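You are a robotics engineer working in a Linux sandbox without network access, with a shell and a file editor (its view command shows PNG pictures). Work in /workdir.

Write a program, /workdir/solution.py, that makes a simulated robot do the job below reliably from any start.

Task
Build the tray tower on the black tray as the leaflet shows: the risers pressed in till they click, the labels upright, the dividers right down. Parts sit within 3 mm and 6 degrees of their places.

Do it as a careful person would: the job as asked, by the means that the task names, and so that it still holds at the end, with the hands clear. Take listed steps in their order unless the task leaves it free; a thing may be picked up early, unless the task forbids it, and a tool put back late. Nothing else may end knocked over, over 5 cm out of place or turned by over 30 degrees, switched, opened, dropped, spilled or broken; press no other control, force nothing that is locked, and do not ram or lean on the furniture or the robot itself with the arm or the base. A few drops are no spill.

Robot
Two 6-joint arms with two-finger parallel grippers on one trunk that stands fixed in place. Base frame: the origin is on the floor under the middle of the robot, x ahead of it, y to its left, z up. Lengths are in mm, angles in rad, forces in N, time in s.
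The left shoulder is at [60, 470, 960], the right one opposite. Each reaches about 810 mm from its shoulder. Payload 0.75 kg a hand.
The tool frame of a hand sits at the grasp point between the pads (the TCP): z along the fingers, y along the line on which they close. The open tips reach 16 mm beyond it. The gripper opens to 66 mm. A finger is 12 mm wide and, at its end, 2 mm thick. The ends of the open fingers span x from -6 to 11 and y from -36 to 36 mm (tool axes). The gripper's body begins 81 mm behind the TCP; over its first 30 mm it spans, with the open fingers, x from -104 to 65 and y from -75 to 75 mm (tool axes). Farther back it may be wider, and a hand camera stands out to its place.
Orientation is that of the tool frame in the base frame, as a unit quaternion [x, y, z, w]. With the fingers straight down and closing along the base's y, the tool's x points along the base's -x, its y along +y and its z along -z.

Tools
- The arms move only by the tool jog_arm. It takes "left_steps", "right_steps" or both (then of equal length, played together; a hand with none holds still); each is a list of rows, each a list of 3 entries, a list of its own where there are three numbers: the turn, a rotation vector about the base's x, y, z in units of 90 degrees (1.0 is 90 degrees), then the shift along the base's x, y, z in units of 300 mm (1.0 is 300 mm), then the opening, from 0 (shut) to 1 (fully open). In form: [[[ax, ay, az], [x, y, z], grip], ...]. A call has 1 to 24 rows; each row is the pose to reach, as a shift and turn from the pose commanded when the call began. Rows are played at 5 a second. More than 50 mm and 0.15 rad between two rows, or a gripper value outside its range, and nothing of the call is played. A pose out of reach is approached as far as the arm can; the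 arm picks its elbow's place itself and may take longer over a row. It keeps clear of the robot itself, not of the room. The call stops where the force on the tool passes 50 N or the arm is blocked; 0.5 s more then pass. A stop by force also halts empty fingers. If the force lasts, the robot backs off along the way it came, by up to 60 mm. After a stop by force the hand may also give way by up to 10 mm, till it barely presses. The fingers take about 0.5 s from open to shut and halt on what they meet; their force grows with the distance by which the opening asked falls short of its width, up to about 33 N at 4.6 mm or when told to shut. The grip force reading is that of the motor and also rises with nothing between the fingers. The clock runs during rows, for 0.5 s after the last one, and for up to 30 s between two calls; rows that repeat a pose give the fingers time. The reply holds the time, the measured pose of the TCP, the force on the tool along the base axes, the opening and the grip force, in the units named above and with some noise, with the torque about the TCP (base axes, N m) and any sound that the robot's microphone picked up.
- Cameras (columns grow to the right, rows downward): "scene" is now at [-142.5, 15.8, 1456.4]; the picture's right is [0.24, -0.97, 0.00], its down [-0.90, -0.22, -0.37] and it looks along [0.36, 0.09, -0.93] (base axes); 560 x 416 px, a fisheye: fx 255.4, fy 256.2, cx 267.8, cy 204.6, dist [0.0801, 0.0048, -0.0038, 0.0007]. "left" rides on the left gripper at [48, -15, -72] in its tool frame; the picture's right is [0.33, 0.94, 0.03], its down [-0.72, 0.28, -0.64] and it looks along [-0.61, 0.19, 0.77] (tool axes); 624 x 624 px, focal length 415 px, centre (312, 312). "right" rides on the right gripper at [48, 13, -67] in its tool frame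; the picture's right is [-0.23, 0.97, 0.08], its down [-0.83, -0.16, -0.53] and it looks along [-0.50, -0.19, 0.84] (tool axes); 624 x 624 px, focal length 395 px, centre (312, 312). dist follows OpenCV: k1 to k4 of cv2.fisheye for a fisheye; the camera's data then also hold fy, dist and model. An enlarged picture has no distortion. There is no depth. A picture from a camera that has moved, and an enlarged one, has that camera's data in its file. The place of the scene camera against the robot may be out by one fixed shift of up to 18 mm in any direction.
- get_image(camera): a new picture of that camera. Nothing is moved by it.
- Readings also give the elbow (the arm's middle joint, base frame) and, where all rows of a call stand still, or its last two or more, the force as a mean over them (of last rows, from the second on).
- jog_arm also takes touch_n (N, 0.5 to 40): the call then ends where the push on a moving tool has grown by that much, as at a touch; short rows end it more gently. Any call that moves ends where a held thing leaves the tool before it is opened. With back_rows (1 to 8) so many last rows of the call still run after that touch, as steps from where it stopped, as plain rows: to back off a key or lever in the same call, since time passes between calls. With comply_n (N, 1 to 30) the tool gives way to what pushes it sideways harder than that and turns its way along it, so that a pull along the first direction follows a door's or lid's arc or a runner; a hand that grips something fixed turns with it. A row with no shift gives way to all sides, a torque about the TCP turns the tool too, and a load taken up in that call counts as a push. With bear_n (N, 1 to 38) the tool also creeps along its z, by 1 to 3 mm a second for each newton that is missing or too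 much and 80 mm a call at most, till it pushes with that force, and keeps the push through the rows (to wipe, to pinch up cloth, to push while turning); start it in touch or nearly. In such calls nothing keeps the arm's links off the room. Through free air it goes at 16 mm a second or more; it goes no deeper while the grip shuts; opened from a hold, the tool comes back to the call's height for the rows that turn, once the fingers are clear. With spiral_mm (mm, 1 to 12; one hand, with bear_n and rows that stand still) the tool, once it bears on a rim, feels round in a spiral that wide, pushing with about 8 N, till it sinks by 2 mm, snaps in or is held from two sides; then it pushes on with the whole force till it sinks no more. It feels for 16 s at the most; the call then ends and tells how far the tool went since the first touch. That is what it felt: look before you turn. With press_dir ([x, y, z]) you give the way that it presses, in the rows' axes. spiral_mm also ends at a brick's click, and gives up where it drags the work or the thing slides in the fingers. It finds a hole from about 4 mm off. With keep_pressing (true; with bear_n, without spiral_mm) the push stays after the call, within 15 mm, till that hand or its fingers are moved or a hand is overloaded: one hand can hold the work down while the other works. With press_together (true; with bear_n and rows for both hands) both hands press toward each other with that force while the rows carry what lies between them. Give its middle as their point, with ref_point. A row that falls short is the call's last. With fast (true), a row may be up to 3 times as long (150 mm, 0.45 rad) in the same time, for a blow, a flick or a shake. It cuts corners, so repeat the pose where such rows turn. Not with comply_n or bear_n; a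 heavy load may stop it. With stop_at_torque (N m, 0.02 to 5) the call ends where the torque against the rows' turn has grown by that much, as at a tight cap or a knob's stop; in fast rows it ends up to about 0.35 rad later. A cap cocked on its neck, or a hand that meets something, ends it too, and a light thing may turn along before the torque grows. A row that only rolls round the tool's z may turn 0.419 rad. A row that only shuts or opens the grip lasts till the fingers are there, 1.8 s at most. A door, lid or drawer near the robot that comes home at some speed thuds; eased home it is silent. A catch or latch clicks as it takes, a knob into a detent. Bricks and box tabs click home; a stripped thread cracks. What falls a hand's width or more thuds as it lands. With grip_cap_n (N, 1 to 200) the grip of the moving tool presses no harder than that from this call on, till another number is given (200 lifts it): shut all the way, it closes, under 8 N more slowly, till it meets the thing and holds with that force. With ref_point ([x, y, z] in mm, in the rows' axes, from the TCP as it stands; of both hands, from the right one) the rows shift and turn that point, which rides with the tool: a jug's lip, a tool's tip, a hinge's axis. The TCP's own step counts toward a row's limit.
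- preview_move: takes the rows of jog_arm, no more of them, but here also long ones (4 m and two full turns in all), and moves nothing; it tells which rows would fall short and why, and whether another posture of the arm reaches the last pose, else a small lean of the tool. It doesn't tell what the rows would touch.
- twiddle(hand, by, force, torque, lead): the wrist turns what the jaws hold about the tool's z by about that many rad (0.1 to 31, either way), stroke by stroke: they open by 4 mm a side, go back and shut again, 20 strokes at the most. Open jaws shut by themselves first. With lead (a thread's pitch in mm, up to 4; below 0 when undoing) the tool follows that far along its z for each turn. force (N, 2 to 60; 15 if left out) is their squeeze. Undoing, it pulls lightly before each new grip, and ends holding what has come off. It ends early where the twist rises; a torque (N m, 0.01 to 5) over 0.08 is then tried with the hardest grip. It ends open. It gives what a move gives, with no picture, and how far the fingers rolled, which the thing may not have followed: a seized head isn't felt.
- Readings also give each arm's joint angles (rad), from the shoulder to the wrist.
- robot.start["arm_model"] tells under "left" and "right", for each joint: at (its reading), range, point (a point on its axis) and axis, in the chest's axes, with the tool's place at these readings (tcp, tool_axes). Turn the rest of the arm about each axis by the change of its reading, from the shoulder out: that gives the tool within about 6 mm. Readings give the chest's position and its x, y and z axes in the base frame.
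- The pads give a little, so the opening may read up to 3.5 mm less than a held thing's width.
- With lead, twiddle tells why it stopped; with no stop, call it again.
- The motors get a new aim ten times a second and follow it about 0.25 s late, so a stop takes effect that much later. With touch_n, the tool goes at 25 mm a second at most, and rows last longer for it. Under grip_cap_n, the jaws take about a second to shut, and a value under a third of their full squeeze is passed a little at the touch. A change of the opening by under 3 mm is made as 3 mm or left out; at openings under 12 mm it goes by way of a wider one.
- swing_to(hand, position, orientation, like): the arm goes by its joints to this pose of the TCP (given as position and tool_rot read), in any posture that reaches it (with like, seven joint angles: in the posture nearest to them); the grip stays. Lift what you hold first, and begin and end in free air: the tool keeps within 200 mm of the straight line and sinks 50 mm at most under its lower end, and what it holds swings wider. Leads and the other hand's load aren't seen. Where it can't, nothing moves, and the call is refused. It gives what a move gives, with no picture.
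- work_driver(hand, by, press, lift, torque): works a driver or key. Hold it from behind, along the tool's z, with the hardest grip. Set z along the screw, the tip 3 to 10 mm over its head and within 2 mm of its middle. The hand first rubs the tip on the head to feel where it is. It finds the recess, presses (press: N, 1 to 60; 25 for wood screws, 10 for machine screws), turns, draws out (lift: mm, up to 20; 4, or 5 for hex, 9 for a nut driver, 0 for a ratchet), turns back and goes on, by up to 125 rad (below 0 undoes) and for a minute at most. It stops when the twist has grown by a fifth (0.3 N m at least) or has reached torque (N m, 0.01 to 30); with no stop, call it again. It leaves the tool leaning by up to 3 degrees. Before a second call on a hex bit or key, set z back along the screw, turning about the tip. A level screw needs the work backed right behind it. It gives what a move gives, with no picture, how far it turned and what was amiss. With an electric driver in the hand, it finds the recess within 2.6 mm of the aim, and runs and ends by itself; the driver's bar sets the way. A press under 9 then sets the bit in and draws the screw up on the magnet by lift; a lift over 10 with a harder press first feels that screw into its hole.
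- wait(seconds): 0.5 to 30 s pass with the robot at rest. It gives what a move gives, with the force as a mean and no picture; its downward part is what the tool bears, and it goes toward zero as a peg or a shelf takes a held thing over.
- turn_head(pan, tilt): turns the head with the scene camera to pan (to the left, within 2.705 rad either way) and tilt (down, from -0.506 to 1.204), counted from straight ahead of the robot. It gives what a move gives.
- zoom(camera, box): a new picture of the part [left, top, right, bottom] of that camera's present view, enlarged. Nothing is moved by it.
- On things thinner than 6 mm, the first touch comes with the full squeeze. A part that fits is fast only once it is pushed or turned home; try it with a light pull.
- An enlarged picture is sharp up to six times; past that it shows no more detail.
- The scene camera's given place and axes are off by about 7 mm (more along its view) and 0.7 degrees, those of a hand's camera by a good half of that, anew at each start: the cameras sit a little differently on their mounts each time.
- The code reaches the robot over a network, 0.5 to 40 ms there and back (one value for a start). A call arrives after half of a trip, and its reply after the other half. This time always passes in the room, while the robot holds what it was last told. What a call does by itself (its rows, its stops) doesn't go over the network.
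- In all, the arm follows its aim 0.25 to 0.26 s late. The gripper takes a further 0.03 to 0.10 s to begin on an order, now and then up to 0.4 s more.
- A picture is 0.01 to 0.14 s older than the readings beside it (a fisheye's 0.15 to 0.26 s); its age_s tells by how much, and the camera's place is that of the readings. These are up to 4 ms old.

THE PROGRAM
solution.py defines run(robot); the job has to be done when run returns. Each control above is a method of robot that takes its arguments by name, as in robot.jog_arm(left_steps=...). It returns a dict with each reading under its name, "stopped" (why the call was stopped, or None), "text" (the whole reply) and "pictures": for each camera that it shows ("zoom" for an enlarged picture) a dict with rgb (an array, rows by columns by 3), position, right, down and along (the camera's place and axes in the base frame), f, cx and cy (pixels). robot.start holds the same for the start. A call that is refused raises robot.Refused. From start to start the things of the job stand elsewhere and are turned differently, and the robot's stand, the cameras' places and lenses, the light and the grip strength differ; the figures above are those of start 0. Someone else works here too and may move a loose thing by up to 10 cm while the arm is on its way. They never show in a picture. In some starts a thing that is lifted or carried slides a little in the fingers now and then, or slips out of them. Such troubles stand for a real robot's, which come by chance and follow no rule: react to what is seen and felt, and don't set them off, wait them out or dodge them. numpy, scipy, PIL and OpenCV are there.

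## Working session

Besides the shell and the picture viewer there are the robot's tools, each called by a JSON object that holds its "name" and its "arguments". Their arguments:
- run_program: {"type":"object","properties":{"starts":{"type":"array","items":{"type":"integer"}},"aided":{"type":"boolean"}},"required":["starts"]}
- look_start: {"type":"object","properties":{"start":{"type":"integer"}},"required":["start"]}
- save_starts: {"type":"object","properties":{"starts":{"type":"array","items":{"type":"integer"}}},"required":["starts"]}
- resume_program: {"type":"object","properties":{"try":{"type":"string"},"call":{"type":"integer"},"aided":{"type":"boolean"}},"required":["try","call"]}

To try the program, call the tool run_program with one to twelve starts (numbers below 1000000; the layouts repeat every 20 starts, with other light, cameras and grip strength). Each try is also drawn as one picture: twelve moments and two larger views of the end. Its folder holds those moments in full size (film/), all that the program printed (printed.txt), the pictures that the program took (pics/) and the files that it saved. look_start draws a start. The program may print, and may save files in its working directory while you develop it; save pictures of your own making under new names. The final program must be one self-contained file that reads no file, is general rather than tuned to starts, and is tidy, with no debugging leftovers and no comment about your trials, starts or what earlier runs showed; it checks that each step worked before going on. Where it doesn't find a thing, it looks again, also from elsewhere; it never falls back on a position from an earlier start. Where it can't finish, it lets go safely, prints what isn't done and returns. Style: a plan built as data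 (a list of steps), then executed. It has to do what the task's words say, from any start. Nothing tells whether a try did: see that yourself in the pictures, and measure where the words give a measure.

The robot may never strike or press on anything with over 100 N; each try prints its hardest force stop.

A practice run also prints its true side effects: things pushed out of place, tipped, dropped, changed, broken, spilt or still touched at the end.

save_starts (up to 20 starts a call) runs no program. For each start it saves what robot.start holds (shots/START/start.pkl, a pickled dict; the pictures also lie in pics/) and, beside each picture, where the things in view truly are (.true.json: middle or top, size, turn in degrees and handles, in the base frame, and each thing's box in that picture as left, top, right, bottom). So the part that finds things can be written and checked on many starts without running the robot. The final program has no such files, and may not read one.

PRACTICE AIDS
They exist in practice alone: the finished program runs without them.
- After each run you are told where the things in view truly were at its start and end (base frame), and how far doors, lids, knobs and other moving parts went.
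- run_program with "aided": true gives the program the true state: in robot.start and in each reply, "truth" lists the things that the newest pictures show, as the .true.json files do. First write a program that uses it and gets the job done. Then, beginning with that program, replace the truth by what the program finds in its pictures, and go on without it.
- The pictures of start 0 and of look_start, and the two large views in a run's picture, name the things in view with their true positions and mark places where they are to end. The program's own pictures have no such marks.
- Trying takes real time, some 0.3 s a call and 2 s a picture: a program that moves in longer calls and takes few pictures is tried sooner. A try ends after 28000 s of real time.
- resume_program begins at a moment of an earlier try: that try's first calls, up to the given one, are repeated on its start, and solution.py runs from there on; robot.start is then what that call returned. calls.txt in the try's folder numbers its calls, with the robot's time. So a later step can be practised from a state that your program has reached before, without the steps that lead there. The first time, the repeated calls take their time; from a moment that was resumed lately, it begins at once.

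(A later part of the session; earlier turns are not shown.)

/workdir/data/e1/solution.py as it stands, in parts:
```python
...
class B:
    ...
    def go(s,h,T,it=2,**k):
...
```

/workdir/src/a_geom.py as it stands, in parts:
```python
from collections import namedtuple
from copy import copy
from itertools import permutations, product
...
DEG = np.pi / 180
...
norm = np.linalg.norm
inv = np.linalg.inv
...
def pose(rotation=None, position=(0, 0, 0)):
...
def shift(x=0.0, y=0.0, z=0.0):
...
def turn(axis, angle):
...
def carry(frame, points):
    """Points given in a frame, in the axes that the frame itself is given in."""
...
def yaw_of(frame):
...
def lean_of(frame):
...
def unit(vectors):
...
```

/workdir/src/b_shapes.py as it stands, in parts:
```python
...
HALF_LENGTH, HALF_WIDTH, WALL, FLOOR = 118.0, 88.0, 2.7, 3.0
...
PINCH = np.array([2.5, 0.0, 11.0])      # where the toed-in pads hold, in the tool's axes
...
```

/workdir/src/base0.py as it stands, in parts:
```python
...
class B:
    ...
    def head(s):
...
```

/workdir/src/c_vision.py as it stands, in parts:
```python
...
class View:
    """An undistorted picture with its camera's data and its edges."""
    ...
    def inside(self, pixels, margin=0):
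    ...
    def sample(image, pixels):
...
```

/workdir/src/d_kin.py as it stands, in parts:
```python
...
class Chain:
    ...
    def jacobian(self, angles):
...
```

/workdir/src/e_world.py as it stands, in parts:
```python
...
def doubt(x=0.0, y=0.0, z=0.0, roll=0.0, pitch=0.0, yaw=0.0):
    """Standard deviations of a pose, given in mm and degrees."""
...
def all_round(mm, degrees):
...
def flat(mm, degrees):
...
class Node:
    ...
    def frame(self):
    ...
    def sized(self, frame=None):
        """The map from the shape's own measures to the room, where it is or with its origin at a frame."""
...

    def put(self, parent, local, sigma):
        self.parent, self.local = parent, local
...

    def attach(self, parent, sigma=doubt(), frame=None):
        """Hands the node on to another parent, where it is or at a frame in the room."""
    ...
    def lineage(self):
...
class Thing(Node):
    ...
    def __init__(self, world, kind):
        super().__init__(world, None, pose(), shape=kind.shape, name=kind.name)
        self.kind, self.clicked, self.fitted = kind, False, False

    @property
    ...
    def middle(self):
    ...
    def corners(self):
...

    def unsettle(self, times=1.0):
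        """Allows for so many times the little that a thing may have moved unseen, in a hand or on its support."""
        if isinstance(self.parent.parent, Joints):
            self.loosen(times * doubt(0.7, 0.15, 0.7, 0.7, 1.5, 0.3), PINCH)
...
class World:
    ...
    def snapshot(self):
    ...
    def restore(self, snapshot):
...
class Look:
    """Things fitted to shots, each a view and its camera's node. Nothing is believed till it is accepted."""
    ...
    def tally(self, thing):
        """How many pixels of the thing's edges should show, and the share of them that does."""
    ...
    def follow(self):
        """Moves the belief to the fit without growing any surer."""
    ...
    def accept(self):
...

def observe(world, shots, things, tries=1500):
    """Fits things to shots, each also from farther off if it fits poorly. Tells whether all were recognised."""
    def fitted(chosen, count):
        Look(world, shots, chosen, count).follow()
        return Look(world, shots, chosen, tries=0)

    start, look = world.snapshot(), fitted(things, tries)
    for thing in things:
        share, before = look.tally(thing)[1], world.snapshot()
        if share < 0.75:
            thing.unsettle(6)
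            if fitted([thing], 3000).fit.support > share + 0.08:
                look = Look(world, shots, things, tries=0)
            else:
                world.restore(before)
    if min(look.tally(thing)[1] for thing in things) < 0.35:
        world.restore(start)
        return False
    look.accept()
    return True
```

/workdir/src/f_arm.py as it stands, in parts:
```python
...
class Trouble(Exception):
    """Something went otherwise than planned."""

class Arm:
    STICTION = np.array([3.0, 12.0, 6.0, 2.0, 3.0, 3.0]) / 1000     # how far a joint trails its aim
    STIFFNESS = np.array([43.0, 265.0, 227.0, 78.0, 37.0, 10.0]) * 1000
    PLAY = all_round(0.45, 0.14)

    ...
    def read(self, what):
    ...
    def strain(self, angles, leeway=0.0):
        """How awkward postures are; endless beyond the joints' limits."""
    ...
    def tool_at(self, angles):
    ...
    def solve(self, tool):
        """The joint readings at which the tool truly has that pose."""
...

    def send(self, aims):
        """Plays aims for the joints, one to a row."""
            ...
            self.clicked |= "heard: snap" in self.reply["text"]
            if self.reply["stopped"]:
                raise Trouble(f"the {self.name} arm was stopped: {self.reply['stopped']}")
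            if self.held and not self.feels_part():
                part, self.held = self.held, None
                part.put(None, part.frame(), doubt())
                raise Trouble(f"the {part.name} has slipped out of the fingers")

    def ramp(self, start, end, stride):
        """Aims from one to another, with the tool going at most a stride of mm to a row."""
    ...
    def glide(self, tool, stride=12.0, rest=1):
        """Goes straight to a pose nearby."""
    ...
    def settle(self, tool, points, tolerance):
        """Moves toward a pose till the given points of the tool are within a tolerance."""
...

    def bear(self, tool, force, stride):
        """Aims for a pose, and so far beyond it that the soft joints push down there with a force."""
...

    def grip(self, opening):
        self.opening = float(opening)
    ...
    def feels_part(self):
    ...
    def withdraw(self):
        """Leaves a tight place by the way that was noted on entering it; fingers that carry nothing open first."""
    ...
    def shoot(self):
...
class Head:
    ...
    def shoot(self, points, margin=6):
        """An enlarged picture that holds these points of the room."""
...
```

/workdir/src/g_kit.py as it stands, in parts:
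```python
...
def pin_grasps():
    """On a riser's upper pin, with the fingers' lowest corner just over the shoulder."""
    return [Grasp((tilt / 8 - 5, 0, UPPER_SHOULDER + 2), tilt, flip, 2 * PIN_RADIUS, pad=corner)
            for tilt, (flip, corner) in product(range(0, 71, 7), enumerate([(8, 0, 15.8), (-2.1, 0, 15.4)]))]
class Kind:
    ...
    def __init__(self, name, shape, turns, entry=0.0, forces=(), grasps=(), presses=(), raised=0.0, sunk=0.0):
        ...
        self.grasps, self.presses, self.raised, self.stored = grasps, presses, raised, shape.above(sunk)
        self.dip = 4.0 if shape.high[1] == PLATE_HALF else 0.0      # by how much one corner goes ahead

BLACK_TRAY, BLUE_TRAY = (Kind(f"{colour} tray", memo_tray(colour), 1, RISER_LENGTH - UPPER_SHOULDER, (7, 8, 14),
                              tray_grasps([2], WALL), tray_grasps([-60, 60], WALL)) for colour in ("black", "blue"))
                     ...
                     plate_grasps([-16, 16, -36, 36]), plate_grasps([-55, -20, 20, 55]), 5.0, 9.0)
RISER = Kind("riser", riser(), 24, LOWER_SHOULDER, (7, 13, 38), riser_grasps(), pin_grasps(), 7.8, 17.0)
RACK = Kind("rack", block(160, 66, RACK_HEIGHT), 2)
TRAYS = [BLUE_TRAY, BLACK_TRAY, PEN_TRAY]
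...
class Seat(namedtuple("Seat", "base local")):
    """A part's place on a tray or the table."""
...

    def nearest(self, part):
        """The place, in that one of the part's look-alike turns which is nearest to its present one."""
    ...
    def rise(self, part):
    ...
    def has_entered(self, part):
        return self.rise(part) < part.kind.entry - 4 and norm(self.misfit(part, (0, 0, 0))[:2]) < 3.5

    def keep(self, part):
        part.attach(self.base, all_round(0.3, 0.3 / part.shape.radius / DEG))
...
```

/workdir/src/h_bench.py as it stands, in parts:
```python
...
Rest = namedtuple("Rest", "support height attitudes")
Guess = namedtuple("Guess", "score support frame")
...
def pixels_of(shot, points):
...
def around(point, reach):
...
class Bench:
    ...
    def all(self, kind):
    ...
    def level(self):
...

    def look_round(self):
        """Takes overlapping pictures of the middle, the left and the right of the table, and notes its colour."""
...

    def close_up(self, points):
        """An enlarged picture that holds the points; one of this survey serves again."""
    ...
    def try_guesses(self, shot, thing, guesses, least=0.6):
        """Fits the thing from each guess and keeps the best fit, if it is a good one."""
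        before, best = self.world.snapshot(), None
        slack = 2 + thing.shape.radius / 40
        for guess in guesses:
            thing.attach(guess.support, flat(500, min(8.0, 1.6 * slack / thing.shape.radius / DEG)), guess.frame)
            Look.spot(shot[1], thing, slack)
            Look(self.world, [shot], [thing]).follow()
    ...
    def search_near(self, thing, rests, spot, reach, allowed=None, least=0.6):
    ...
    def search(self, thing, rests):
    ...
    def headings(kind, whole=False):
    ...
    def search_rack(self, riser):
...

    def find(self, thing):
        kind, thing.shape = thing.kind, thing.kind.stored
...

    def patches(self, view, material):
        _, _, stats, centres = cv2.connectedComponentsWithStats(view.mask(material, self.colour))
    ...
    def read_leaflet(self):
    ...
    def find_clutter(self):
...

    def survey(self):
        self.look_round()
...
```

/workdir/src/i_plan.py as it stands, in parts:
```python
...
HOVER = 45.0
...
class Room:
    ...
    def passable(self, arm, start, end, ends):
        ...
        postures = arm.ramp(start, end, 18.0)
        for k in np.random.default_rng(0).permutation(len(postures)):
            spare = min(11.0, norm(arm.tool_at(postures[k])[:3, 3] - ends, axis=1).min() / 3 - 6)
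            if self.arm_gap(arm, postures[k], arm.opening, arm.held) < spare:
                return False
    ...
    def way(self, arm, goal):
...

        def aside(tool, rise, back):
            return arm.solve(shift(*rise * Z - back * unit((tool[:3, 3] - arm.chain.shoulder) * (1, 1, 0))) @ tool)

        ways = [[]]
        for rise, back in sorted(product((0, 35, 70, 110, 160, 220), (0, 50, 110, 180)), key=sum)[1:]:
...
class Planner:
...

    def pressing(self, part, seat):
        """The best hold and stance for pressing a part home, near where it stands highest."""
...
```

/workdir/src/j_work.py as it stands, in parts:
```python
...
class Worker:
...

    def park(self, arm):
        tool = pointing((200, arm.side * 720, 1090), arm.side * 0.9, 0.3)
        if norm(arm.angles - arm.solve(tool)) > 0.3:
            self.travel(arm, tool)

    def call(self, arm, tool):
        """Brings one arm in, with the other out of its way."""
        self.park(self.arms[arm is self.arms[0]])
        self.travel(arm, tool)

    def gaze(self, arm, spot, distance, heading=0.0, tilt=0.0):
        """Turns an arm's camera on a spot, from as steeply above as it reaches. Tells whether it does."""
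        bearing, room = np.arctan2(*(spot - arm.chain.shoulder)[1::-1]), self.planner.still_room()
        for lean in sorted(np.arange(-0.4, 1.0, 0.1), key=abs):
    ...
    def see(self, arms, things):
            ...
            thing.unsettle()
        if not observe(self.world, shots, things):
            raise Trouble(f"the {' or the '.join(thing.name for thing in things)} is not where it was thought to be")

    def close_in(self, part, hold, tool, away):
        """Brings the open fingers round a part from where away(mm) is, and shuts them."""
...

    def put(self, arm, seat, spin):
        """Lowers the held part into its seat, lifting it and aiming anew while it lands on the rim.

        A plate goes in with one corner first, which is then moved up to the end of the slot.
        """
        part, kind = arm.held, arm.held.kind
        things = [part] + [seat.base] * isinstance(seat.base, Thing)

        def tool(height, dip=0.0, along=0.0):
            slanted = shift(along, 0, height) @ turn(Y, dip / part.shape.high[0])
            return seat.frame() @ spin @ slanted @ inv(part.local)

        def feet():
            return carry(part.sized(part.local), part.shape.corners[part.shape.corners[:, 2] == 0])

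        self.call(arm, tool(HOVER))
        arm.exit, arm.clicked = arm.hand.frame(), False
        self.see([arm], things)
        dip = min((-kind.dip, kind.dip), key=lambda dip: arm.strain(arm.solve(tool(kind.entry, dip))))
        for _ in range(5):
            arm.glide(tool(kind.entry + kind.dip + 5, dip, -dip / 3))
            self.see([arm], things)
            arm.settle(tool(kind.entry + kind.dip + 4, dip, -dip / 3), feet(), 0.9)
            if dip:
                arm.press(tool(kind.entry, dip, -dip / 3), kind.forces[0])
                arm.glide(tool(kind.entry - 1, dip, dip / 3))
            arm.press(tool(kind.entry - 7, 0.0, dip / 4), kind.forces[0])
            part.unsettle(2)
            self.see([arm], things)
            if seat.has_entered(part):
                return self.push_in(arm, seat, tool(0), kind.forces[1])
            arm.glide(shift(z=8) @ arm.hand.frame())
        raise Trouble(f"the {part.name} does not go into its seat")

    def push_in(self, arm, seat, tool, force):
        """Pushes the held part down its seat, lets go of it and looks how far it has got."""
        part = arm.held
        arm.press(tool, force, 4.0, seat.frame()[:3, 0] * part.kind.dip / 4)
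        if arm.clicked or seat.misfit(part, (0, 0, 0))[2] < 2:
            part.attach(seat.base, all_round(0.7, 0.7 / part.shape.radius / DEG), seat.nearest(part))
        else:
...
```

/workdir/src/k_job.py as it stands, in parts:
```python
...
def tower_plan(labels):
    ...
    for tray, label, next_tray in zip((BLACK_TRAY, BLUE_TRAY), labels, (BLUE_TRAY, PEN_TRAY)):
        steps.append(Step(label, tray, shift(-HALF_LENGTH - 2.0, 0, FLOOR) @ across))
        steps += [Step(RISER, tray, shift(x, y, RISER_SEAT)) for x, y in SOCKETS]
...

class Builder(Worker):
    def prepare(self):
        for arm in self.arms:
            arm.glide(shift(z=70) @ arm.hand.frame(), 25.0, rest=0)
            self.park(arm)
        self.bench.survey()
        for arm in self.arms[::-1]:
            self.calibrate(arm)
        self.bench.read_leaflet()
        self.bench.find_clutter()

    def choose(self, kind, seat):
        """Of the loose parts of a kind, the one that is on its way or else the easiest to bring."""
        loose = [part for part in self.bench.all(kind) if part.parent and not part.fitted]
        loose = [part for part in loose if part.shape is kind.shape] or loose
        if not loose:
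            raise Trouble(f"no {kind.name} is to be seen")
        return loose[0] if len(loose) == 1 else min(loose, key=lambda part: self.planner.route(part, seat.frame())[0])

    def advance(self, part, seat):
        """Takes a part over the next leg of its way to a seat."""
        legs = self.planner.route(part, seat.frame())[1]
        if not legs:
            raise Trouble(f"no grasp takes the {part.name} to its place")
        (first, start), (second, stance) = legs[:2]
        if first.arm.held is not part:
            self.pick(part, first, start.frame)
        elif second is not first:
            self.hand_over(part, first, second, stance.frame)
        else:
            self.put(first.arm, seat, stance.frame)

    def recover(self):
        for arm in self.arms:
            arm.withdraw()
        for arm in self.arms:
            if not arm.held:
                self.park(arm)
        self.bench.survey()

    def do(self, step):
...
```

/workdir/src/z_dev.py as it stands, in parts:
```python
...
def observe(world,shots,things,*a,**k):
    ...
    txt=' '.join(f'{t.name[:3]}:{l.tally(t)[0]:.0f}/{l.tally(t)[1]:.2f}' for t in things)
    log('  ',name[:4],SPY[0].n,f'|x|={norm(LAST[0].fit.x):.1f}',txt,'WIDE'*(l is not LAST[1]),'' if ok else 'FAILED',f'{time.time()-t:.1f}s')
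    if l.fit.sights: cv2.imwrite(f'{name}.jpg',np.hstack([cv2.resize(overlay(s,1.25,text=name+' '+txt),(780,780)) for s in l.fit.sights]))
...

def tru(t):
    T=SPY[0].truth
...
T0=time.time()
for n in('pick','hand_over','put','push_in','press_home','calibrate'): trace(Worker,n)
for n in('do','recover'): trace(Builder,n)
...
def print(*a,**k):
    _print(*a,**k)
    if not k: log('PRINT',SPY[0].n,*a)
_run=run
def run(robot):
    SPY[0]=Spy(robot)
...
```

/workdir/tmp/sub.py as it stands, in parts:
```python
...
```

```bash
cd /workdir/tmp && cat > t23.py <<'E'
from t16 import *
import re
from scipy.optimize import least_squares
for run in sys.argv[1:]:
  D=load(run)
  for h,(ms,ch) in D.items():
    P=[(a,b) for a,b in zip(ms,ms[1:]) if abs(b['q1']-a['q1']).max()<.05]
    if len(P)<60: continue
    J=np.array([ch.jacobian(b['q1']) for a,b in P]); J[:,:3]/=1000; dl=np.array([(b['a1']-b['a0'])-(b['q1']-a['q1']) for a,b in P]); dF=np.array([np.r_[b['F']-a['F'],b['M']-a['M']] for a,b in P])
    B=np.array([turn(Z,b['q1'][0])[:3,:3] for a,b in P])
    def res(x):
        W=np.r_[1,1,1,[x[6]]*3]; A=np.transpose(J,(0,2,1))*W; At=np.transpose(A,(0,2,1))
        w=-np.linalg.solve(At@A+x[7]**2*np.eye(6),At@(x[:6]*dl)[...,None])[...,0]*W
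        return np.c_[np.einsum('ni,nij->nj',(w-dF)[:,:3],B)*(.3,1,1),np.einsum('ni,nij->nj',(w-dF)[:,3:],B)*15].ravel()
    o=least_squares(res,[90,200,300,90,90,30,.02,.02],loss='soft_l1',f_scale=2); print(run,h,len(P),o.x[:6].round(),o.x[6:].round(4).tolist(),res(o.x).reshape(-1,6).std(0)/(.3,1,1,15,15,15))
E
python t23.py 014_start4 014_start7 014_start10 014_start13 013_start15
```

```text
014_start4 left 164 [ -3. 230. 368.  89. 286. 107.] [0.0619, -0.2439] [8.37 1.   1.6  0.11 0.24 0.11]
014_start4 right 643 [ 78. 151. 524. 112. 197.  74.] [-0.0487, 0.1578] [7.67 0.85 3.63 0.1  0.23 0.07]
014_start7 right 109 [ 31. 233. 433. 113. 240.  77.] [-0.0643, 0.2249] [5.31 1.13 1.54 0.1  0.21 0.14]
014_start10 left 74 [  7. 175. 386.  68. 189.  28.] [-0.0753, 0.2151] [6.28 0.84 1.89 0.08 0.27 0.05]
014_start13 left 120 [ 23. 197. 642. 121. 237.  64.] [-0.0611, 0.2377] [5.93 0.84 1.9  0.11 0.3  0.07]
013_start15 left 302 [ 60. 203. 502.  99. 254.  67.] [-0.0626, 0.2563] [5.99 0.79 2.34 0.09 0.24 0.05]
013_start15 right 184 [ 32. 213. 384. 105. 233.  51.] [0.0585, 0.1833] [6.02 0.78 3.03 0.11 0.25 0.08]
```

```bash
cd /workdir && PYTHONPATH=tmp python - <<'E'
from sub import *
f='src/f_arm.py'
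sub(f,'''class Arm:
    STICTION = np.array([3.0, 12.0, 6.0, 2.0, 3.0, 3.0]) / 1000     # how far a joint trails its aim
    STIFFNESS = np.array([43.0, 265.0, 227.0, 78.0, 37.0, 10.0]) * 1000
''','''class Stopped(Trouble):
    """The robot has cut a move short."""


class Arm:
    STICTION = np.array([2.2, 13.5, 7.0, 1.7, 3.0, 2.2]) / 1000     # how far a joint trails its aim
    STIFFNESS = np.array([89.0, 210.0, 370.0, 80.0, 90.0, 35.0]) * 1000
''')
sub(f,'''raise Trouble(f"the {self.name} arm was stopped: {self.reply['stopped']}")
            if self.held and not self.feels_part():
                part, self.held = self.held, None
                part.put(None, part.frame(), doubt())
                raise Trouble(f"the {part.name} has slipped out of the fingers")
''','''raise Stopped(f"the {self.name} arm was stopped: {self.reply['stopped']}")
            self.check_hold()

    def check_hold(self):
        if self.held and not self.feels_part():
            part, self.held = self.held, None
            part.lose()
            raise Trouble(f"the {part.name} has slipped out of the fingers")
''')
between(f,'    def bear(self','    def grip(self','''    def bear(self, tool, trim, force):
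        """Aims for a pose with a trim, and so far beyond it that the soft joints push down there with a force."""
        angles = self.solve(shift(*trim) @ tool)
        lead = np.clip((self.solve(shift(z=-1 - force / 8) @ tool) - self.angles) / 0.001, -1, 1) * self.STICTION
        wrench = np.r_[-Z, np.cross(tool[:3, :3] @ PINCH, -Z)] * force
        aim = angles + lead + self.chain.jacobian(angles + self.joints.offsets).T @ wrench / self.STIFFNESS
        self.send(self.ramp(self.aim, aim, 6.0))

    def miss(self, tool):
        return carry(self.hand.frame(), PINCH) - carry(tool, PINCH)

    def press(self, tool, limit, beyond=0.0, sway=0 * X, detour=lambda height: 0 * X):
        """Pushes down to a pose or some mm beyond, harder where it sticks, up to a force or a click.

        Where it sticks well short of the pose, it also sways from side to side, ever wider.
        """
        force, trim, step, stalls, height = 0.0, np.zeros(3), 3.0, 0, self.miss(tool)[2]
        with suppress(Stopped):
            while height > 1 - beyond and not self.clicked:
                swaying = sway.any() and height > 3
                aside = detour(height) + swaying * sway * max(stalls - 1, 0) * (-1) ** stalls
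                self.bear(shift(*aside + max(height - step, -beyond - 1) * Z) @ tool, trim, force)
                miss = self.miss(tool) - detour(height)
                gained, height = height - miss[2], min(height, miss[2])
                stalls = stalls + 1 if gained < 0.8 else 0
                if stalls > 1 + 4 * swaying and force >= limit:
                    break
                trim = np.clip(trim - 0.5 * miss * (1, 1, 0), -3 - force / 3, 3 + force / 3)
                force = np.clip(force + (2.2 + force / 16 if stalls else (step - gained) / 2), 0, limit)
                step = np.clip(2 * gained, 1.0, 4.0)
        if stalls or beyond:
            self.send(self.ramp(self.aim, self.angles, 15.0))

''')
sub('src/a_geom.py','from copy import copy','from contextlib import suppress\nfrom copy import copy')
sub('src/e_world.py','''    def unsettle(self''','''    def lose(self):
        self.put(None, self.frame(), doubt())

    def unsettle(self''')
f='src/g_kit.py'
sub(f,'self.dip = 4.0','self.dip = 3.0')
sub(f,'(7, 13, 38)','(6, 28, 34)')
f='src/j_work.py'
between(f,'    def put(self',None,'''    def put(self, arm, seat, spin):
        """Lowers the held part into its seat, lifting it and aiming anew while it lands on the rim.

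        A plate goes in with one corner first, which is then moved up to the end of the slot.
        """
        part, kind = arm.held, arm.held.kind

        def tool(height, slant=0):
            return seat.frame() @ spin @ shift(z=height) @ turn(Y, slant * kind.dip / part.shape.high[0]) @ inv(part.local)

        def detour(height):
            return (seat.frame() @ spin)[:3, 0] * slant * kind.dip / 2 * (1 if height < 7.5 else -1)

        def feet():
            return carry(part.sized(part.local), part.shape.corners[part.shape.corners[:, 2] == 0])

        self.call(arm, tool(HOVER))
        arm.exit, arm.clicked = arm.hand.frame(), False
        self.see([arm], seat.with_base(part))
        slant = min((-1, 1), key=lambda slant: arm.strain(arm.solve(tool(kind.entry, slant))))
        for _ in range(5):
            arm.glide(shift(*detour(HOVER)) @ tool(kind.entry + kind.dip + 5, slant))
            self.see([arm], seat.with_base(part))
            arm.settle(shift(*detour(HOVER)) @ tool(kind.entry + kind.dip + 4, slant), feet(), 0.9)
            arm.press(tool(kind.entry - 8, slant), kind.forces[0], 0.0, seat.frame()[:3, 1] * kind.dip / 3, detour)
            part.unsettle(2)
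            self.see([arm], seat.with_base(part))
            if seat.has_entered(part):
                return self.push_in(arm, part, seat, tool(0), kind.forces[1])
            arm.glide(shift(z=8) @ arm.hand.frame())
        raise Trouble(f"the {part.name} does not go into its seat")

    def push_in(self, arm, part, seat, tool, force):
        """Pushes the gripped part down its seat, lets go of it and looks how far it has got."""
        part.attach(seat.base, all_round(1, 1))
        arm.held, arm.exit = None, shift(z=HOVER) @ tool
        arm.press(tool, force, 4.0, seat.frame()[:3, 0] * part.kind.dip / 3)
        short = arm.miss(tool)[2]
        arm.exit = shift(z=HOVER) @ arm.hand.frame()
        arm.withdraw()
        part.clicked = arm.clicked
        if part.clicked or short < 2 and part.kind is not RISER:
            part.attach(seat.base, all_round(0.7, 0.7 / part.shape.radius / DEG), seat.nearest(part))
        else:
            part.attach(seat.base, doubt(0.7, 0.7, 2, 3, 3, 0.5), shift(z=max(short, 2.5)) @ seat.nearest(part))
        self.see([arm], seat.with_base(part))

    def press_home(self, part, seat):
        hold, stance = self.planner.pressing(part, seat)
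        self.reach_down(part, hold, stance.frame)
        hold.arm.clicked = False
        tool = seat.nearest(part) @ stance.frame @ hold.grasp.frame(part.scale)
        self.push_in(hold.arm, part, seat, tool, part.kind.forces[2])
''')
sub('src/g_kit.py','''    def nearest(self''','''    def with_base(self, part):
        return [part] + [self.base] * isinstance(self.base, Thing)

    def nearest(self''')
sub('src/g_kit.py',"return self.rise(part) < part.kind.entry - 4 and","return self.rise(part) < part.kind.entry - 4 + part.kind.dip / 2 and")
sub('src/g_kit.py',"UPPER_SHOULDER + 2)","UPPER_SHOULDER + 2.7)")
sub('src/k_job.py',"-HALF_LENGTH - 2.0","-HALF_LENGTH - 2.5")
E
cat tmp/t12.py; cat tmp/fake.py; cat tmp/t13.py
```

```text
from fake import *
def setup(n):
    f=f'/workdir/data/bench{n}.pkl'; r=Fake(n); w=World(); A=[Arm(r,w,s) for s in('left','right')]; b=Bench(r,w)
    if not os.path.exists(f):
        for a in A: a.base.local=shift(z=-3000)
        b.survey(); b.read_leaflet(); pickle.dump((w.scale,b.table.local,[t.local if t.parent else None for t in b.things],b.leaflet.local,b.leaflet.shape.low[1]/-417,[c for c,_ in b.clutter.shape.solids],b.labels[0].name),open(f,'wb'))
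        return setup(n)
    w.scale,b.table.local,L,b.leaflet.local,sz,C,l=pickle.load(open(f,'rb')); b.leaflet.shape=leaflet(sz); s=Shape('')
    for c in C: s.solid(c)
    b.clutter.shape=s.finish(); b.labels=(GREEN_LABEL,RED_LABEL)[::1 if 'green' in l else -1]
    for t,l in zip(b.things,L):
        if l is not None: t.put(b.table,l,flat(1,1))
    return w,A,b
def gs(h):
    R=h.grasp.rotation; return f"{h.arm.name[0]}{np.arctan2(R[0,2],-R[2,2])/DEG:.0f}{'f' if R[1,1]<0 else ''}@{h.grasp.point[2] if h.grasp.width>10 else h.grasp.point[0]+h.grasp.point[1]:.0f}"
if __name__=="__main__":
  if os.environ.get("NOH"): Planner.HANDOVER=np.inf
  for n in map(int,sys.argv[1:]):
    w,A,b=setup(n); P=Planner(b,A); out=[]; t0=time.time()
    for st in tower_plan(b.labels):
        base=b.all(st.base)[0]; place=base.frame()@pose(st.local[:3,:3],st.local[:3,3]*w.scale)
        c=sorted([t for t in b.all(st.kind) if t.parent and not t.fitted],key=lambda t:norm(t.middle()-[60,470*np.sign(t.middle()[1]),0]))
        if not c: continue
        t1=time.time(); cost,legs=P.route(c[0],place); out.append(f"{st.kind.name[:3]} {cost:.1f} "+'>'.join(gs(h) for h,_ in legs[:-1])+(f'({time.time()-t1:.0f}s)' if time.time()-t1>3 else ''))
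        c[0].put(base,st.local,doubt()); c[0].fitted=True
    print(n,f'{time.time()-t0:.0f}s',' | '.join(out),flush=True)
from dev import *
class Fake:
    class Refused(Exception): pass
    def __init__(s,n):
        s.start=pickle.load(open(f'/workdir/shots/{n}/start.pkl','rb')); d=f'/workdir/data/ov{n}'
        s.scene=loadpic(d+'/pics/004_scene.png'); s.Z=sorted([loadpic(f) for f in glob.glob(d+'/pics/*_zoom.png')],key=lambda z:z['f']); s.truth=json.load(open(d+'/truth.json')); s.n=0
    def turn_head(s,**k): pass
    def get_image(s,camera): return dict(pictures=dict(scene=s.scene))
    def zoom(s,camera,box):
        s.n+=1; L=s.scene; K=np.array([[L['f'],0,L['cx']],[0,L['fy'],L['cy']],[0,0,1.]]); D=np.array(L['dist']); l,t,r,b=box
        P=cv2.fisheye.undistortPoints(np.float64([[[l,t],[r,t],[l,b],[r,b],[(l+r)/2,t],[(l+r)/2,b],[l,(t+b)/2],[r,(t+b)/2]]]),K,D)[0]
        f=560/np.ptp(P,axis=0).max(); c=280-f*(P.min(0)+P.max(0))/2
        K2=K.copy(); K2[:2,2]-=.5
        im=cv2.fisheye.undistortImage(L['rgb'],K2,D,Knew=np.array([[f,0,c[0]-.5],[0,f,c[1]-.5],[0,0,1]]),new_size=(560,560))
        for z in s.Z:
            k=f/z['f']; M=np.array([[k,0,c[0]-.5-k*(z['cx']-.5)],[0,k,c[1]-.5-k*(z['cy']-.5)]]); src=cv2.GaussianBlur(z['rgb'],(0,0),.35/k) if k<.7 else z['rgb']
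            m=cv2.warpAffine(np.ones(src.shape[:2],np.float32),M,(560,560))>.99; im[m]=cv2.warpAffine(src,M,(560,560),flags=cv2.INTER_CUBIC,borderMode=cv2.BORDER_REPLICATE)[m]
        return dict(pictures=dict(zoom=dict(L,rgb=im,f=f,cx=c[0],cy=c[1])))
from fake import *
for n in map(int,sys.argv[1:]):
    r=Fake(n); w=World(); A=[Arm(r,w,s) for s in('left','right')]; b=Bench(r,w)
    for a in A: a.base.local=shift(z=-3000)
    b.survey(); sd=np.sqrt(np.diag(w.covariance)); print(n,round(w.scale,3),sd[0].round(4),round(max(r.truth[0]['size'])/242.3,3),sd[b.head.camera.span],b.level(),[t.name for t in b.things if not t.parent])
```

```bash
cd /workdir && PYTHONPATH=tmp python - <<'E'
from sub import *
f='src/f_arm.py'
sub(f,'''            if self.reply["stopped"]:
                raise Stopped(f"the {self.name} arm was stopped: {self.reply['stopped']}")
            self.check_hold()
''','''            self.check_hold()
            if self.reply["stopped"]:
                raise Stopped(f"the {self.name} arm was stopped: {self.reply['stopped']}")
''')
f='src/j_work.py'
sub(f,'height < 7.5','height < 8.5')
sub(f,'tool(kind.entry - 8, slant), kind.forces[0], 0.0, seat.frame()[:3, 1] * kind.dip / 3, detour)','''tool(kind.entry - 7 - 0.8 * kind.dip, slant), kind.forces[0],
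                      sway=seat.frame()[:3, 1] * kind.dip / 3, detour=detour)''')
E
cat > tmp/t24.py <<'E'
from t12 import *
def hope(A,w,steps,tower):
    fr={BLACK_TRAY:tower}; out=[]
    for st in steps:
        place=fr[st.base]@pose(st.local[:3,:3],st.local[:3,3]*w.scale); fr[st.kind]=place
        for gr in (st.kind.grasps,st.kind.presses):
            G=np.array([g.frame(w.scale) for g in gr]); c=np.array([g.cost for g in gr])
            T=(place@st.kind.turns)[:,None]@G
            out.append(min((a.strain(a.solve(T))/2+a.strain(a.solve(shift(z=HOVER)@T))/2+c).min() for a in A))
    return np.array(out).reshape(-1,2).max(1)
for n in map(int,sys.argv[1:]):
    w,A,b=setup(n); steps=tower_plan(b.labels); T=b.tower.frame(); t0=time.time(); h=hope(A,w,steps,T)
    print(n,T[:2,3].round(),round(yaw_of(T)/DEG),round(w.scale,2),h.round(1),f'{time.time()-t0:.2f}s')
    if h.max()>2.5:
        for yaw in(-20,0,20):
            print('   ',yaw,' | '.join(' '.join(f'{hope(A,w,steps,shift(dx,dy)@T@turn(Z,yaw*DEG)).max():3.1f}' for dy in(-30,0,30)) for dx in(0,-35,-70,-105,-140)))
E
export OMP_NUM_THREADS=1 OPENBLAS_NUM_THREADS=1; cd tmp; ls ../data/bench*; python t24.py 0 1 2 3 4 5 6 7 9 10 11 12 13 14 15 16 18 19
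```

```text
../data/bench0.pkl
../data/bench1.pkl
../data/bench10.pkl
../data/bench11.pkl
../data/bench12.pkl
../data/bench13.pkl
../data/bench14.pkl
../data/bench15.pkl
../data/bench16.pkl
../data/bench18.pkl
../data/bench19.pkl
../data/bench2.pkl
../data/bench3.pkl
../data/bench4.pkl
../data/bench5.pkl
../data/bench6.pkl
../data/bench7.pkl
../data/bench9.pkl
0 [645.  47.] 1 0.95 [0.4 inf 1.2 0.2 0.1 1.2 0.4 inf 1.  0.3 0.1 1.6 1.5 inf inf 1.5] 0.05s
    -20 inf inf inf | inf inf inf | 1.4 1.8 2.9 | 1.0 1.1 1.5 | 0.8 0.8 1.1
    0 inf inf inf | inf inf inf | inf inf inf | 2.1 1.5 1.3 | 1.1 1.0 0.9
    20 inf inf inf | inf inf inf | inf inf inf | 0.9 1.4 1.1 | 0.8 0.9 0.9
1 [391. -47.] -13 1.02 [0.  0.  0.1 0.  0.  0.  0.  0.  0.2 0.  0.  0.  0.6 0.4 0.4 0.4] 0.05s
2 [417. -60.] -35 0.92 [0.  0.  0.1 0.  0.  0.  0.  0.  0.2 0.  0.  0.  0.6 0.4 0.3 0.3] 0.04s
3 [437. -60.] -12 0.93 [0.  0.  0.2 0.  0.  0.  0.  0.  0.3 0.  0.  0.  0.6 0.4 0.4 0.4] 0.04s
4 [ 475. -168.] -14 1.04 [0.  0.  0.2 0.  0.  0.  0.  0.  0.3 0.  0.  0.  0.5 0.4 0.4 0.3] 0.04s
5 [479.  94.] 4 0.94 [0.  0.3 0.  0.  0.  0.  0.  0.3 0.  0.1 0.  0.  0.6 0.6 0.4 0.4] 0.05s
6 [387. -82.] -4 1.0 [0.  0.  0.1 0.  0.  0.  0.  0.  0.2 0.  0.  0.  0.5 0.4 0.3 0.3] 0.05s
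7 [ 541. -198.] -13 1.03 [0.  0.  0.3 0.  0.  0.  0.  0.1 0.4 0.  0.1 0.  0.5 0.6 0.4 0.3] 0.05s
9 [415. -65.] 0 1.02 [0.  0.  0.1 0.  0.  0.  0.  0.  0.2 0.  0.  0.  0.5 0.5 0.4 0.3] 0.05s
10 [465.  58.] 12 0.98 [0.  0.3 0.  0.  0.  0.  0.  0.4 0.  0.  0.  0.  0.7 0.5 0.4 0.4] 0.04s
11 [457. -61.] -7 0.93 [0.  0.  0.2 0.  0.  0.  0.  0.  0.3 0.  0.  0.  0.6 0.5 0.4 0.4] 0.05s
12 [471. -33.] -1 0.98 [0.  0.1 0.2 0.  0.  0.1 0.  0.1 0.2 0.  0.  0.2 0.7 0.9 0.6 0.4] 0.05s
13 [440. -42.] -4 1.03 [0.  0.  0.1 0.  0.  0.  0.  0.1 0.2 0.  0.  0.1 0.7 0.6 0.4 0.4] 0.04s
14 [452.  34.] 9 1.03 [0.  0.2 0.  0.  0.  0.  0.  0.2 0.1 0.  0.  0.1 0.7 0.6 0.4 0.4] 0.04s
15 [388.   2.] -14 0.93 [0.  0.  0.  0.  0.  0.  0.  0.  0.1 0.  0.  0.  0.6 0.4 0.4 0.4] 0.04s
16 [495.  -2.] 10 0.93 [0.  0.2 0.1 0.  0.  0.2 0.  0.3 0.1 0.  0.  0.4 0.8 0.8 0.6 0.5] 0.05s
18 [433. -20.] -14 0.98 [0.  0.  0.1 0.  0.  0.  0.  0.  0.2 0.  0.  0.  0.7 0.5 0.4 0.4] 0.05s
19 [582. -46.] 12 0.97 [0.  0.6 0.6 0.  0.1 0.6 0.1 0.6 0.6 0.  0.1 0.8 0.8 inf 1.6 1. ] 0.05s
    -20 inf 2.2 inf | 1.3 1.2 1.4 | 0.7 0.9 1.0 | 0.6 0.7 0.8 | 0.5 0.6 0.7
    0 inf inf inf | inf 1.8 1.4 | 1.5 1.2 1.0 | 1.1 0.9 0.8 | 0.7 0.7 0.6
    20 1.7 1.4 inf | 1.2 0.9 1.0 | 0.8 0.8 0.6 | 0.7 0.6 0.6 | 0.6 0.5 0.5
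```

```bash
cd /workdir && PYTHONPATH=tmp python - <<'E'
from sub import *
f='src/e_world.py'
sub(f,'''        self.kind, self.clicked, self.fitted = kind, False, False
''','''        self.kind, self.clicked, self.fitted, self.last_support = kind, False, False, None
''')
sub(f,'''        self.put(None, self.frame(), doubt())

''','''        self.last_support = None if self.in_hand() else self.parent
        self.put(None, self.frame(), doubt())

    def in_hand(self):
        return any(isinstance(node, Joints) for node in self.lineage())

''')
sub(f,"if isinstance(self.parent.parent, Joints):","if self.in_hand():")
between(f,'def observe',None,'''def observe(world, shots, things, tries=1500):
    """Fits things to shots, each also from farther off if it fits poorly. Gives those that are not recognised."""
    def fitted(chosen, count):
        Look(world, shots, chosen, count).follow()
        return Look(world, shots, chosen, tries=0)

    start, look = world.snapshot(), fitted(things, tries)
    for thing in things:
        share, before = look.tally(thing)[1], world.snapshot()
        if share < 0.75:
            thing.unsettle(6)
            if fitted([thing], 3000).fit.support > share + 0.08:
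                look = Look(world, shots, things, tries=0)
            else:
                world.restore(before)
    missed = [thing for thing in things if look.tally(thing)[1] < 0.45]
    if missed:
        world.restore(start)
    else:
        look.accept()
    return missed
''')
sub('src/z_dev.py',"'' if ok else 'FAILED'","'FAILED' if ok else ''")

f='src/h_bench.py'
between(f,'    def look_round','    def close_up','''    def look_through(self, tiles):
        """Takes these shots for the searches to come, and notes the table's colour in them."""
        self.tiles, self.shots = tiles, [tile for tile in tiles if tile[1] is not self.head.camera]
        grid = list(product(range(250, 650, 10), range(-600, 700, 10), [self.level()]))
        colours = np.concatenate([View.sample(tile[0].soft, pixels_of(tile, grid))[tile[0].inside(pixels_of(tile, grid))]
                                  for tile in tiles[:2]])
        self.colour = np.median(colours[colours.sum(1) >= np.median(colours.sum(1))], axis=0)

''')
sub(f,'''        slack = 2 + thing.shape.radius / 40
        for guess in guesses:
            thing.attach(guess.support, flat(500, min(8.0, 1.6 * slack / thing.shape.radius / DEG)), guess.frame)
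''','''        root, slack = self.tower if thing.fitted else thing, 2 + thing.shape.radius / 40
        for guess in guesses:
            root.attach(guess.support, flat(500, min(8.0, 1.6 * slack / thing.shape.radius / DEG)),
                        guess.frame @ inv(thing.frame()) @ root.frame())
''')
between(f,'    def find(self','    def patches','''    def find_again(self, thing, support):
        shot = self.close_up(around(thing.middle(), thing.shape.radius + 30))
        return self.try_guesses(shot, thing, [Guess(1, support, thing.frame())], 0.5)

    def find(self, thing):
        """Looks for a lost thing where it was last, then wherever it may stand."""
        if thing.last_support and self.find_again(thing, thing.last_support):
            return True
        kind, thing.shape = thing.kind, thing.kind.stored
        if kind is RISER:
            return self.search_rack(thing)
        return self.search(thing, [Rest(self.table, kind.raised, self.headings(kind))])

    def find_tower(self):
        """Looks for the tower by its top tray."""
        top = [self.tower] + [thing for thing in self.things if thing.kind in TRAYS and thing.fitted]
        top = max(top, key=lambda tray: tray.middle()[2])
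        attitudes = [turn(Z, yaw * DEG) @ pose(top.frame()[:3, :3]) for yaw in range(-40, 41, 5)]
        rest = Rest(self.table, top.frame()[2, 3] - self.level(), attitudes)
        return self.find_again(top, self.table) or self.search_near(top, [rest], top.middle(), 130, least=0.5)

''')
between(f,'    def survey',None,'''    def missing(self):
        return [thing for thing in self.things if not thing.parent]

    def survey(self):
        """Finds all that stands on the table, from pictures of its middle, its left and its right."""
        self.look_through([self.head.shoot(list(product((300, 850), sides, [self.level()])))
                           for sides in ((-430, 430), (100, 800), (-720, -100))])
        if self.tower.parent:
            self.find_tower()
        else:
            self.read_leaflet()
        for thing in self.things:
            if thing.parent is self.table and thing is not self.tower:
                thing.lose()
            if not thing.parent:
                self.find(thing)
        for thing in self.missing():
            self.find(thing)
        self.find_clutter()
''')

f='src/i_plan.py'
sub(f,'''        def aside(tool, rise, back):
            return arm.solve(shift(*rise * Z - back * unit((tool[:3, 3] - arm.chain.shoulder) * (1, 1, 0))) @ tool)

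''','')
s=open('/workdir/'+f).read().replace('aside(','arm.drawn_in(').replace('''np.random.default_rng(0)

        ways = [[]]''','''np.random.default_rng(0)
        ways = [[]]'''); open('/workdir/'+f,'w').write(s)
sub('src/f_arm.py','''    def send(self''','''    def drawn_in(self, tool, rise, back):
        """The joint readings for a pose so much higher and nearer to the shoulder."""
        return self.solve(shift(*rise * Z - back * unit((tool[:3, 3] - self.chain.shoulder) * (1, 1, 0))) @ tool)

    def send(self''')
sub(f,'''    def pressing(self''','''    def worst_strain(self, steps, site):
        """How awkward the most awkward of the steps is with the black tray at a site."""
        frames, scale, worst = {BLACK_TRAY: site}, self.world.scale, 0.0
        for kind, base, local in steps:
            frames[kind] = frames[base] @ pose(local[:3, :3], local[:3, 3] * scale)
            for grasps in (kind.grasps, kind.presses):
                tools = (frames[kind] @ kind.turns)[:, None] @ np.array([grasp.frame(scale) for grasp in grasps])
                strains = [arm.strain(arm.solve(np.array([tools, shift(z=HOVER) @ tools]))).mean(0) for arm in self.arms]
                worst = max(worst, (np.array(strains) + [grasp.cost for grasp in grasps]).min())
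        return worst

    def site(self, steps):
        """Where the black tray has to go for the arms to reach the whole tower; None if it can stay."""
        tray = self.bench.tower
        room, best = self.still_room(tray), Stance(self.worst_strain(steps, tray.frame()) - 0.6, None)
        for x, y, yaw in sorted(product(range(-150, 46, 15), range(-60, 61, 20), range(-20, 21, 10)), key=norm):
            site, cost = shift(x, y) @ tray.frame() @ turn(Z, yaw * DEG), norm((x, y, yaw)) / 70
            if cost + 0.6 < best.cost and room.gap(tray.shape, tray.sized(shift(z=14) @ site)) > 12:
                best = min(best, Stance(cost + self.worst_strain(steps, site), site), key=lambda stance: stance.cost)
        return best.frame

    def pressing(self''')

f='src/j_work.py'
between(f,'    def park(self','    def call(self','''    def park(self, arm):
        """Takes an arm out of the way: beside the trunk or, with a part, over its own side of the table."""
        arm.withdraw()
        angles = arm.solve(pointing((200, arm.side * 720, 1090), arm.side * 0.9, 0.3))
        if arm.held:
            room, tool = self.planner.room(arm.base), arm.hand.frame()
            choices = [arm.drawn_in(tool, *mm) * (0, 1, 1, 1, 1, 1) for mm in product((0, 50, 100, 150), (0, 60, 120))]
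            angles = next((angles for angles in choices if np.isfinite(arm.strain(angles))
                           and room.arm_gap(arm, angles, 0, arm.held) > 12), arm.angles)
        if norm(arm.angles - angles) > 0.2:
            self.travel(arm, arm.tool_at(angles))

''')
between(f,'        if not observe(self.world, shots, things):','    def close_in','''        missed = observe(self.world, shots, things)
        for thing in missed:
            if not (thing.in_hand() or thing.fitted or thing.parent in missed or thing is self.bench.tower):
                thing.lose()
        if missed:
            raise Trouble(f"the {missed[-1].name} is not where it was thought to be")

    def hunt(self):
        """Looks for what is missing with the hands' cameras: where it was last, at the rack and all over the table."""
        bench = self.bench
        spots = [thing.middle()[:2] for thing in bench.missing() + bench.all(RACK) if thing.local[2, 3]]
        for spot in spots + [(x, y) for y in range(-540, 541, 270) for x in (370, 640)]:
            spot = np.r_[spot, bench.level() + 20]
            for arm in sorted(self.arms, key=lambda arm: norm(arm.chain.shoulder - spot)):
                if bench.missing() and not arm.held and self.gaze(arm, spot, 240):
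                    bench.look_through([arm.shoot()])
                    for thing in bench.missing():
                        bench.find(thing)
                    break

''')
s=open('/workdir/'+f).read()+'''
    def lay_down(self, arm):
        """Sets the held part down on a free spot of the table, if there is one, and lets go."""
        part, room = arm.held, self.planner.still_room()
        drop = self.bench.level() + 14 - part.corners()[:, 2].min()
        for back, swing in product((0, 60, 120, 180, -60), sorted(np.arange(-1, 1, 0.1), key=abs)):
            angles = arm.drawn_in(arm.hand.frame(), drop, back) + swing * np.eye(6)[0]
            if np.isfinite(arm.strain(angles)) and room.arm_gap(arm, angles, arm.grasp.opening, part) > 12:
                tool = arm.tool_at(angles)
                self.call(arm, shift(z=HOVER) @ tool)
                arm.exit = arm.hand.frame()
                arm.glide(shift(z=-14) @ tool, 8.0)
                arm.held = None
                part.attach(self.bench.table)
                return arm.withdraw()
'''
open('/workdir/'+f,'w').write(s)

f='src/k_job.py'
between(f,'class Builder',None,'''class Builder(Worker):
    def prepare(self):
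        """Finds the kit, reads the leaflet and gives the steps."""
        for arm in self.arms:
            arm.glide(shift(z=70) @ arm.hand.frame(), 25.0, rest=0)
            self.park(arm)
        self.bench.survey()
        for arm in self.arms[::-1]:
            self.calibrate(arm)
        self.bench.read_leaflet()
        self.bench.find_clutter()
        self.hunt()
        steps = tower_plan(self.bench.labels)
        site = self.planner.site(steps)
        return steps if site is None else [Step(BLACK_TRAY, None, inv(self.bench.table.frame()) @ site)] + steps

    def choose(self, kind, seat):
        """Of the loose parts of a kind, the one that is on its way or else the easiest to bring."""
        loose = [part for part in self.bench.all(kind) if part.parent and not part.fitted]
        loose = [part for part in loose if part.shape is kind.shape] or loose
        if not loose:
            raise Trouble(f"no {kind.name} is to be seen")
        return loose[0] if len(loose) == 1 else min(loose, key=lambda part: self.planner.route(part, seat.frame())[0])

    def advance(self, part, seat):
        """Takes a part over the next leg of its way to a seat."""
        legs = self.planner.route(part, seat.frame())[1]
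        if not legs:
            raise Trouble(f"no grasp takes the {part.name} to its place")
        (first, start), (second, stance) = legs[:2]
        if first.arm.held is not part:
            self.pick(part, first, start.frame)
        elif second is not first:
            self.hand_over(part, first, second, stance.frame)
        else:
            self.put(first.arm, seat, stance.frame)

    def recover(self):
        """Clears the view and finds everything anew."""
        for arm in sorted(self.arms, key=lambda arm: bool(arm.held)):
            self.park(arm)
        self.bench.survey()
        self.hunt()

    def do(self, step):
        """Works at a step till its part is seen to sit in its place, and a riser is heard to click."""
        seat = Seat(self.bench.all(step.base)[0] if step.base else self.bench.table, step.local)
        presses = 0
        for troubles in range(7):
            try:
                if troubles:
                    self.recover()
                while True:
                    part = self.choose(step.kind, seat)
                    if part.parent is not seat.base or not seat.has_entered(part):
                        self.advance(part, seat)
                    elif part.clicked or seat.rise(part) < (0.6 * presses - 1.5 if part.kind is RISER else 1 + 0.4 * presses):
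                        seat.keep(part)
                        return True
                    elif presses < 5:
                        presses += 1
                        self.press_home(part, seat)
                    else:
                        return False
            except Trouble as trouble:
                print(trouble)
        return False

    def finish(self):
        for arm in sorted(self.arms, key=lambda arm: bool(arm.held)):
            with suppress(Trouble):
                arm.withdraw()
                if arm.held:
                    self.lay_down(arm)
                self.park(arm)


def run(robot):
    builder = Builder(robot)
    steps = builder.prepare()
    while steps and builder.do(steps[0]):
        steps.pop(0)
    builder.finish()
    print(f"Not fitted: {', '.join(step.kind.name for step in steps)}." if steps else "The tower is built.")
''')
sub('src/k_job.py','''part.clicked or seat.rise(part) < (0.6 * presses - 1.5 if part.kind is RISER else 1 + 0.4 * presses):''','''seat.is_home(part, presses):''')
sub('src/g_kit.py','''    def keep(self''','''    def is_home(self, part, presses):
        """Whether a part is right down; the more presses it has had, the more a small rise is put down to the eye."""
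        if part.kind is RISER:
            return part.clicked or presses > 2 and self.rise(part) < 0.8
        return self.rise(part) < 1 + 0.4 * presses

    def keep(self''')
sub('src/z_dev.py',"'press_home','calibrate')","'press_home','calibrate','hunt','lay_down')")
sub('src/z_dev.py',"def tru(t):","""_find=Bench.find
def _f(s,t):
    t0=time.time(); ok=_find(s,t); log('    find',t.name,ok,t.middle().round(),f'lean {lean_of(t.frame())/DEG:.0f} {time.time()-t0:.1f}s'); return ok
Bench.find=_f
def tru(t):""")
sub('src/z_dev.py',"    if not k: log('PRINT',SPY[0].n,*a)","""    if not k:
        log('PRINT',SPY[0].n,*a)
        if SPY[0].truth: pickle.dump(SPY[0].truth,open(f'truth{SPY[0].n}.pkl','wb'))""")
E
./build.sh src/z_dev.py; export OMP_NUM_THREADS=1 OPENBLAS_NUM_THREADS=1; cd tmp; cat > t25.py <<'E'
from t12 import *
for n in map(int,sys.argv[1:]):
    w,A,b=setup(n); P=Planner(b,A); t0=time.time(); steps=tower_plan(b.labels); s=P.site(steps); T=b.tower.frame()
    print(n,T[:2,3].round(),[t.name for t in b.missing()],None if s is None else ((s-T)[:2,3],round((yaw_of(s)-yaw_of(T))/DEG),P.worst_strain(steps,s),P.route(b.tower,s)[0]),f'{time.time()-t0:.1f}s',flush=True)
E
rm ../data/bench*.pkl; (python t25.py 0 1 2 3 4 5 6 7 9 > a.txt 2>&1 &  python t25.py 19 10 11 12 13 14 15 16 18 > b.txt 2>&1; wait); cat a.txt b.txt; grep -ho "[a-z]*:[0-9]*/0\.[0-6][0-9]" ../runs/014*/log.txt | sed 's/:[0-9]*\// /' | sort | uniq -c | tr -s ' \n' ' '
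```

```text
2119 solution.py
0 [633.  65.] [] (array([-90.,  40.]), 10, np.float64(0.7889737575622053), np.float64(1.2909332933432631)) 6.3s
1 [407. -43.] [] None 0.0s
2 [434. -48.] [] None 0.0s
3 [454. -24.] [] None 0.0s
4 [ 497. -146.] [] None 0.1s
5 [478.  96.] [] None 0.1s
6 [384. -71.] [] None 0.1s
7 [ 532. -191.] [] None 0.1s
9 [411. -59.] [] None 0.1s
19 [569. -34.] [] (array([-15.,   0.]), 20, np.float64(0.8946828332492935), np.float64(1.201265420194517)) 0.8s
10 [464.  65.] [] None 0.0s
11 [466. -55.] ['riser'] None 0.1s
12 [493. -24.] ['riser'] None 0.1s
13 [443. -29.] [] None 0.0s
14 [448.  25.] [] None 0.1s
15 [387.   5.] [] None 0.1s
16 [490.  -4.] [] None 0.1s
18 [430. -16.] [] None 0.1s
 1 bla 0.05 1 bla 0.15 1 bla 0.19 1 bla 0.22 1 bla 0.24 1 bla 0.25 1 bla 0.69 1 gre 0.62 
```

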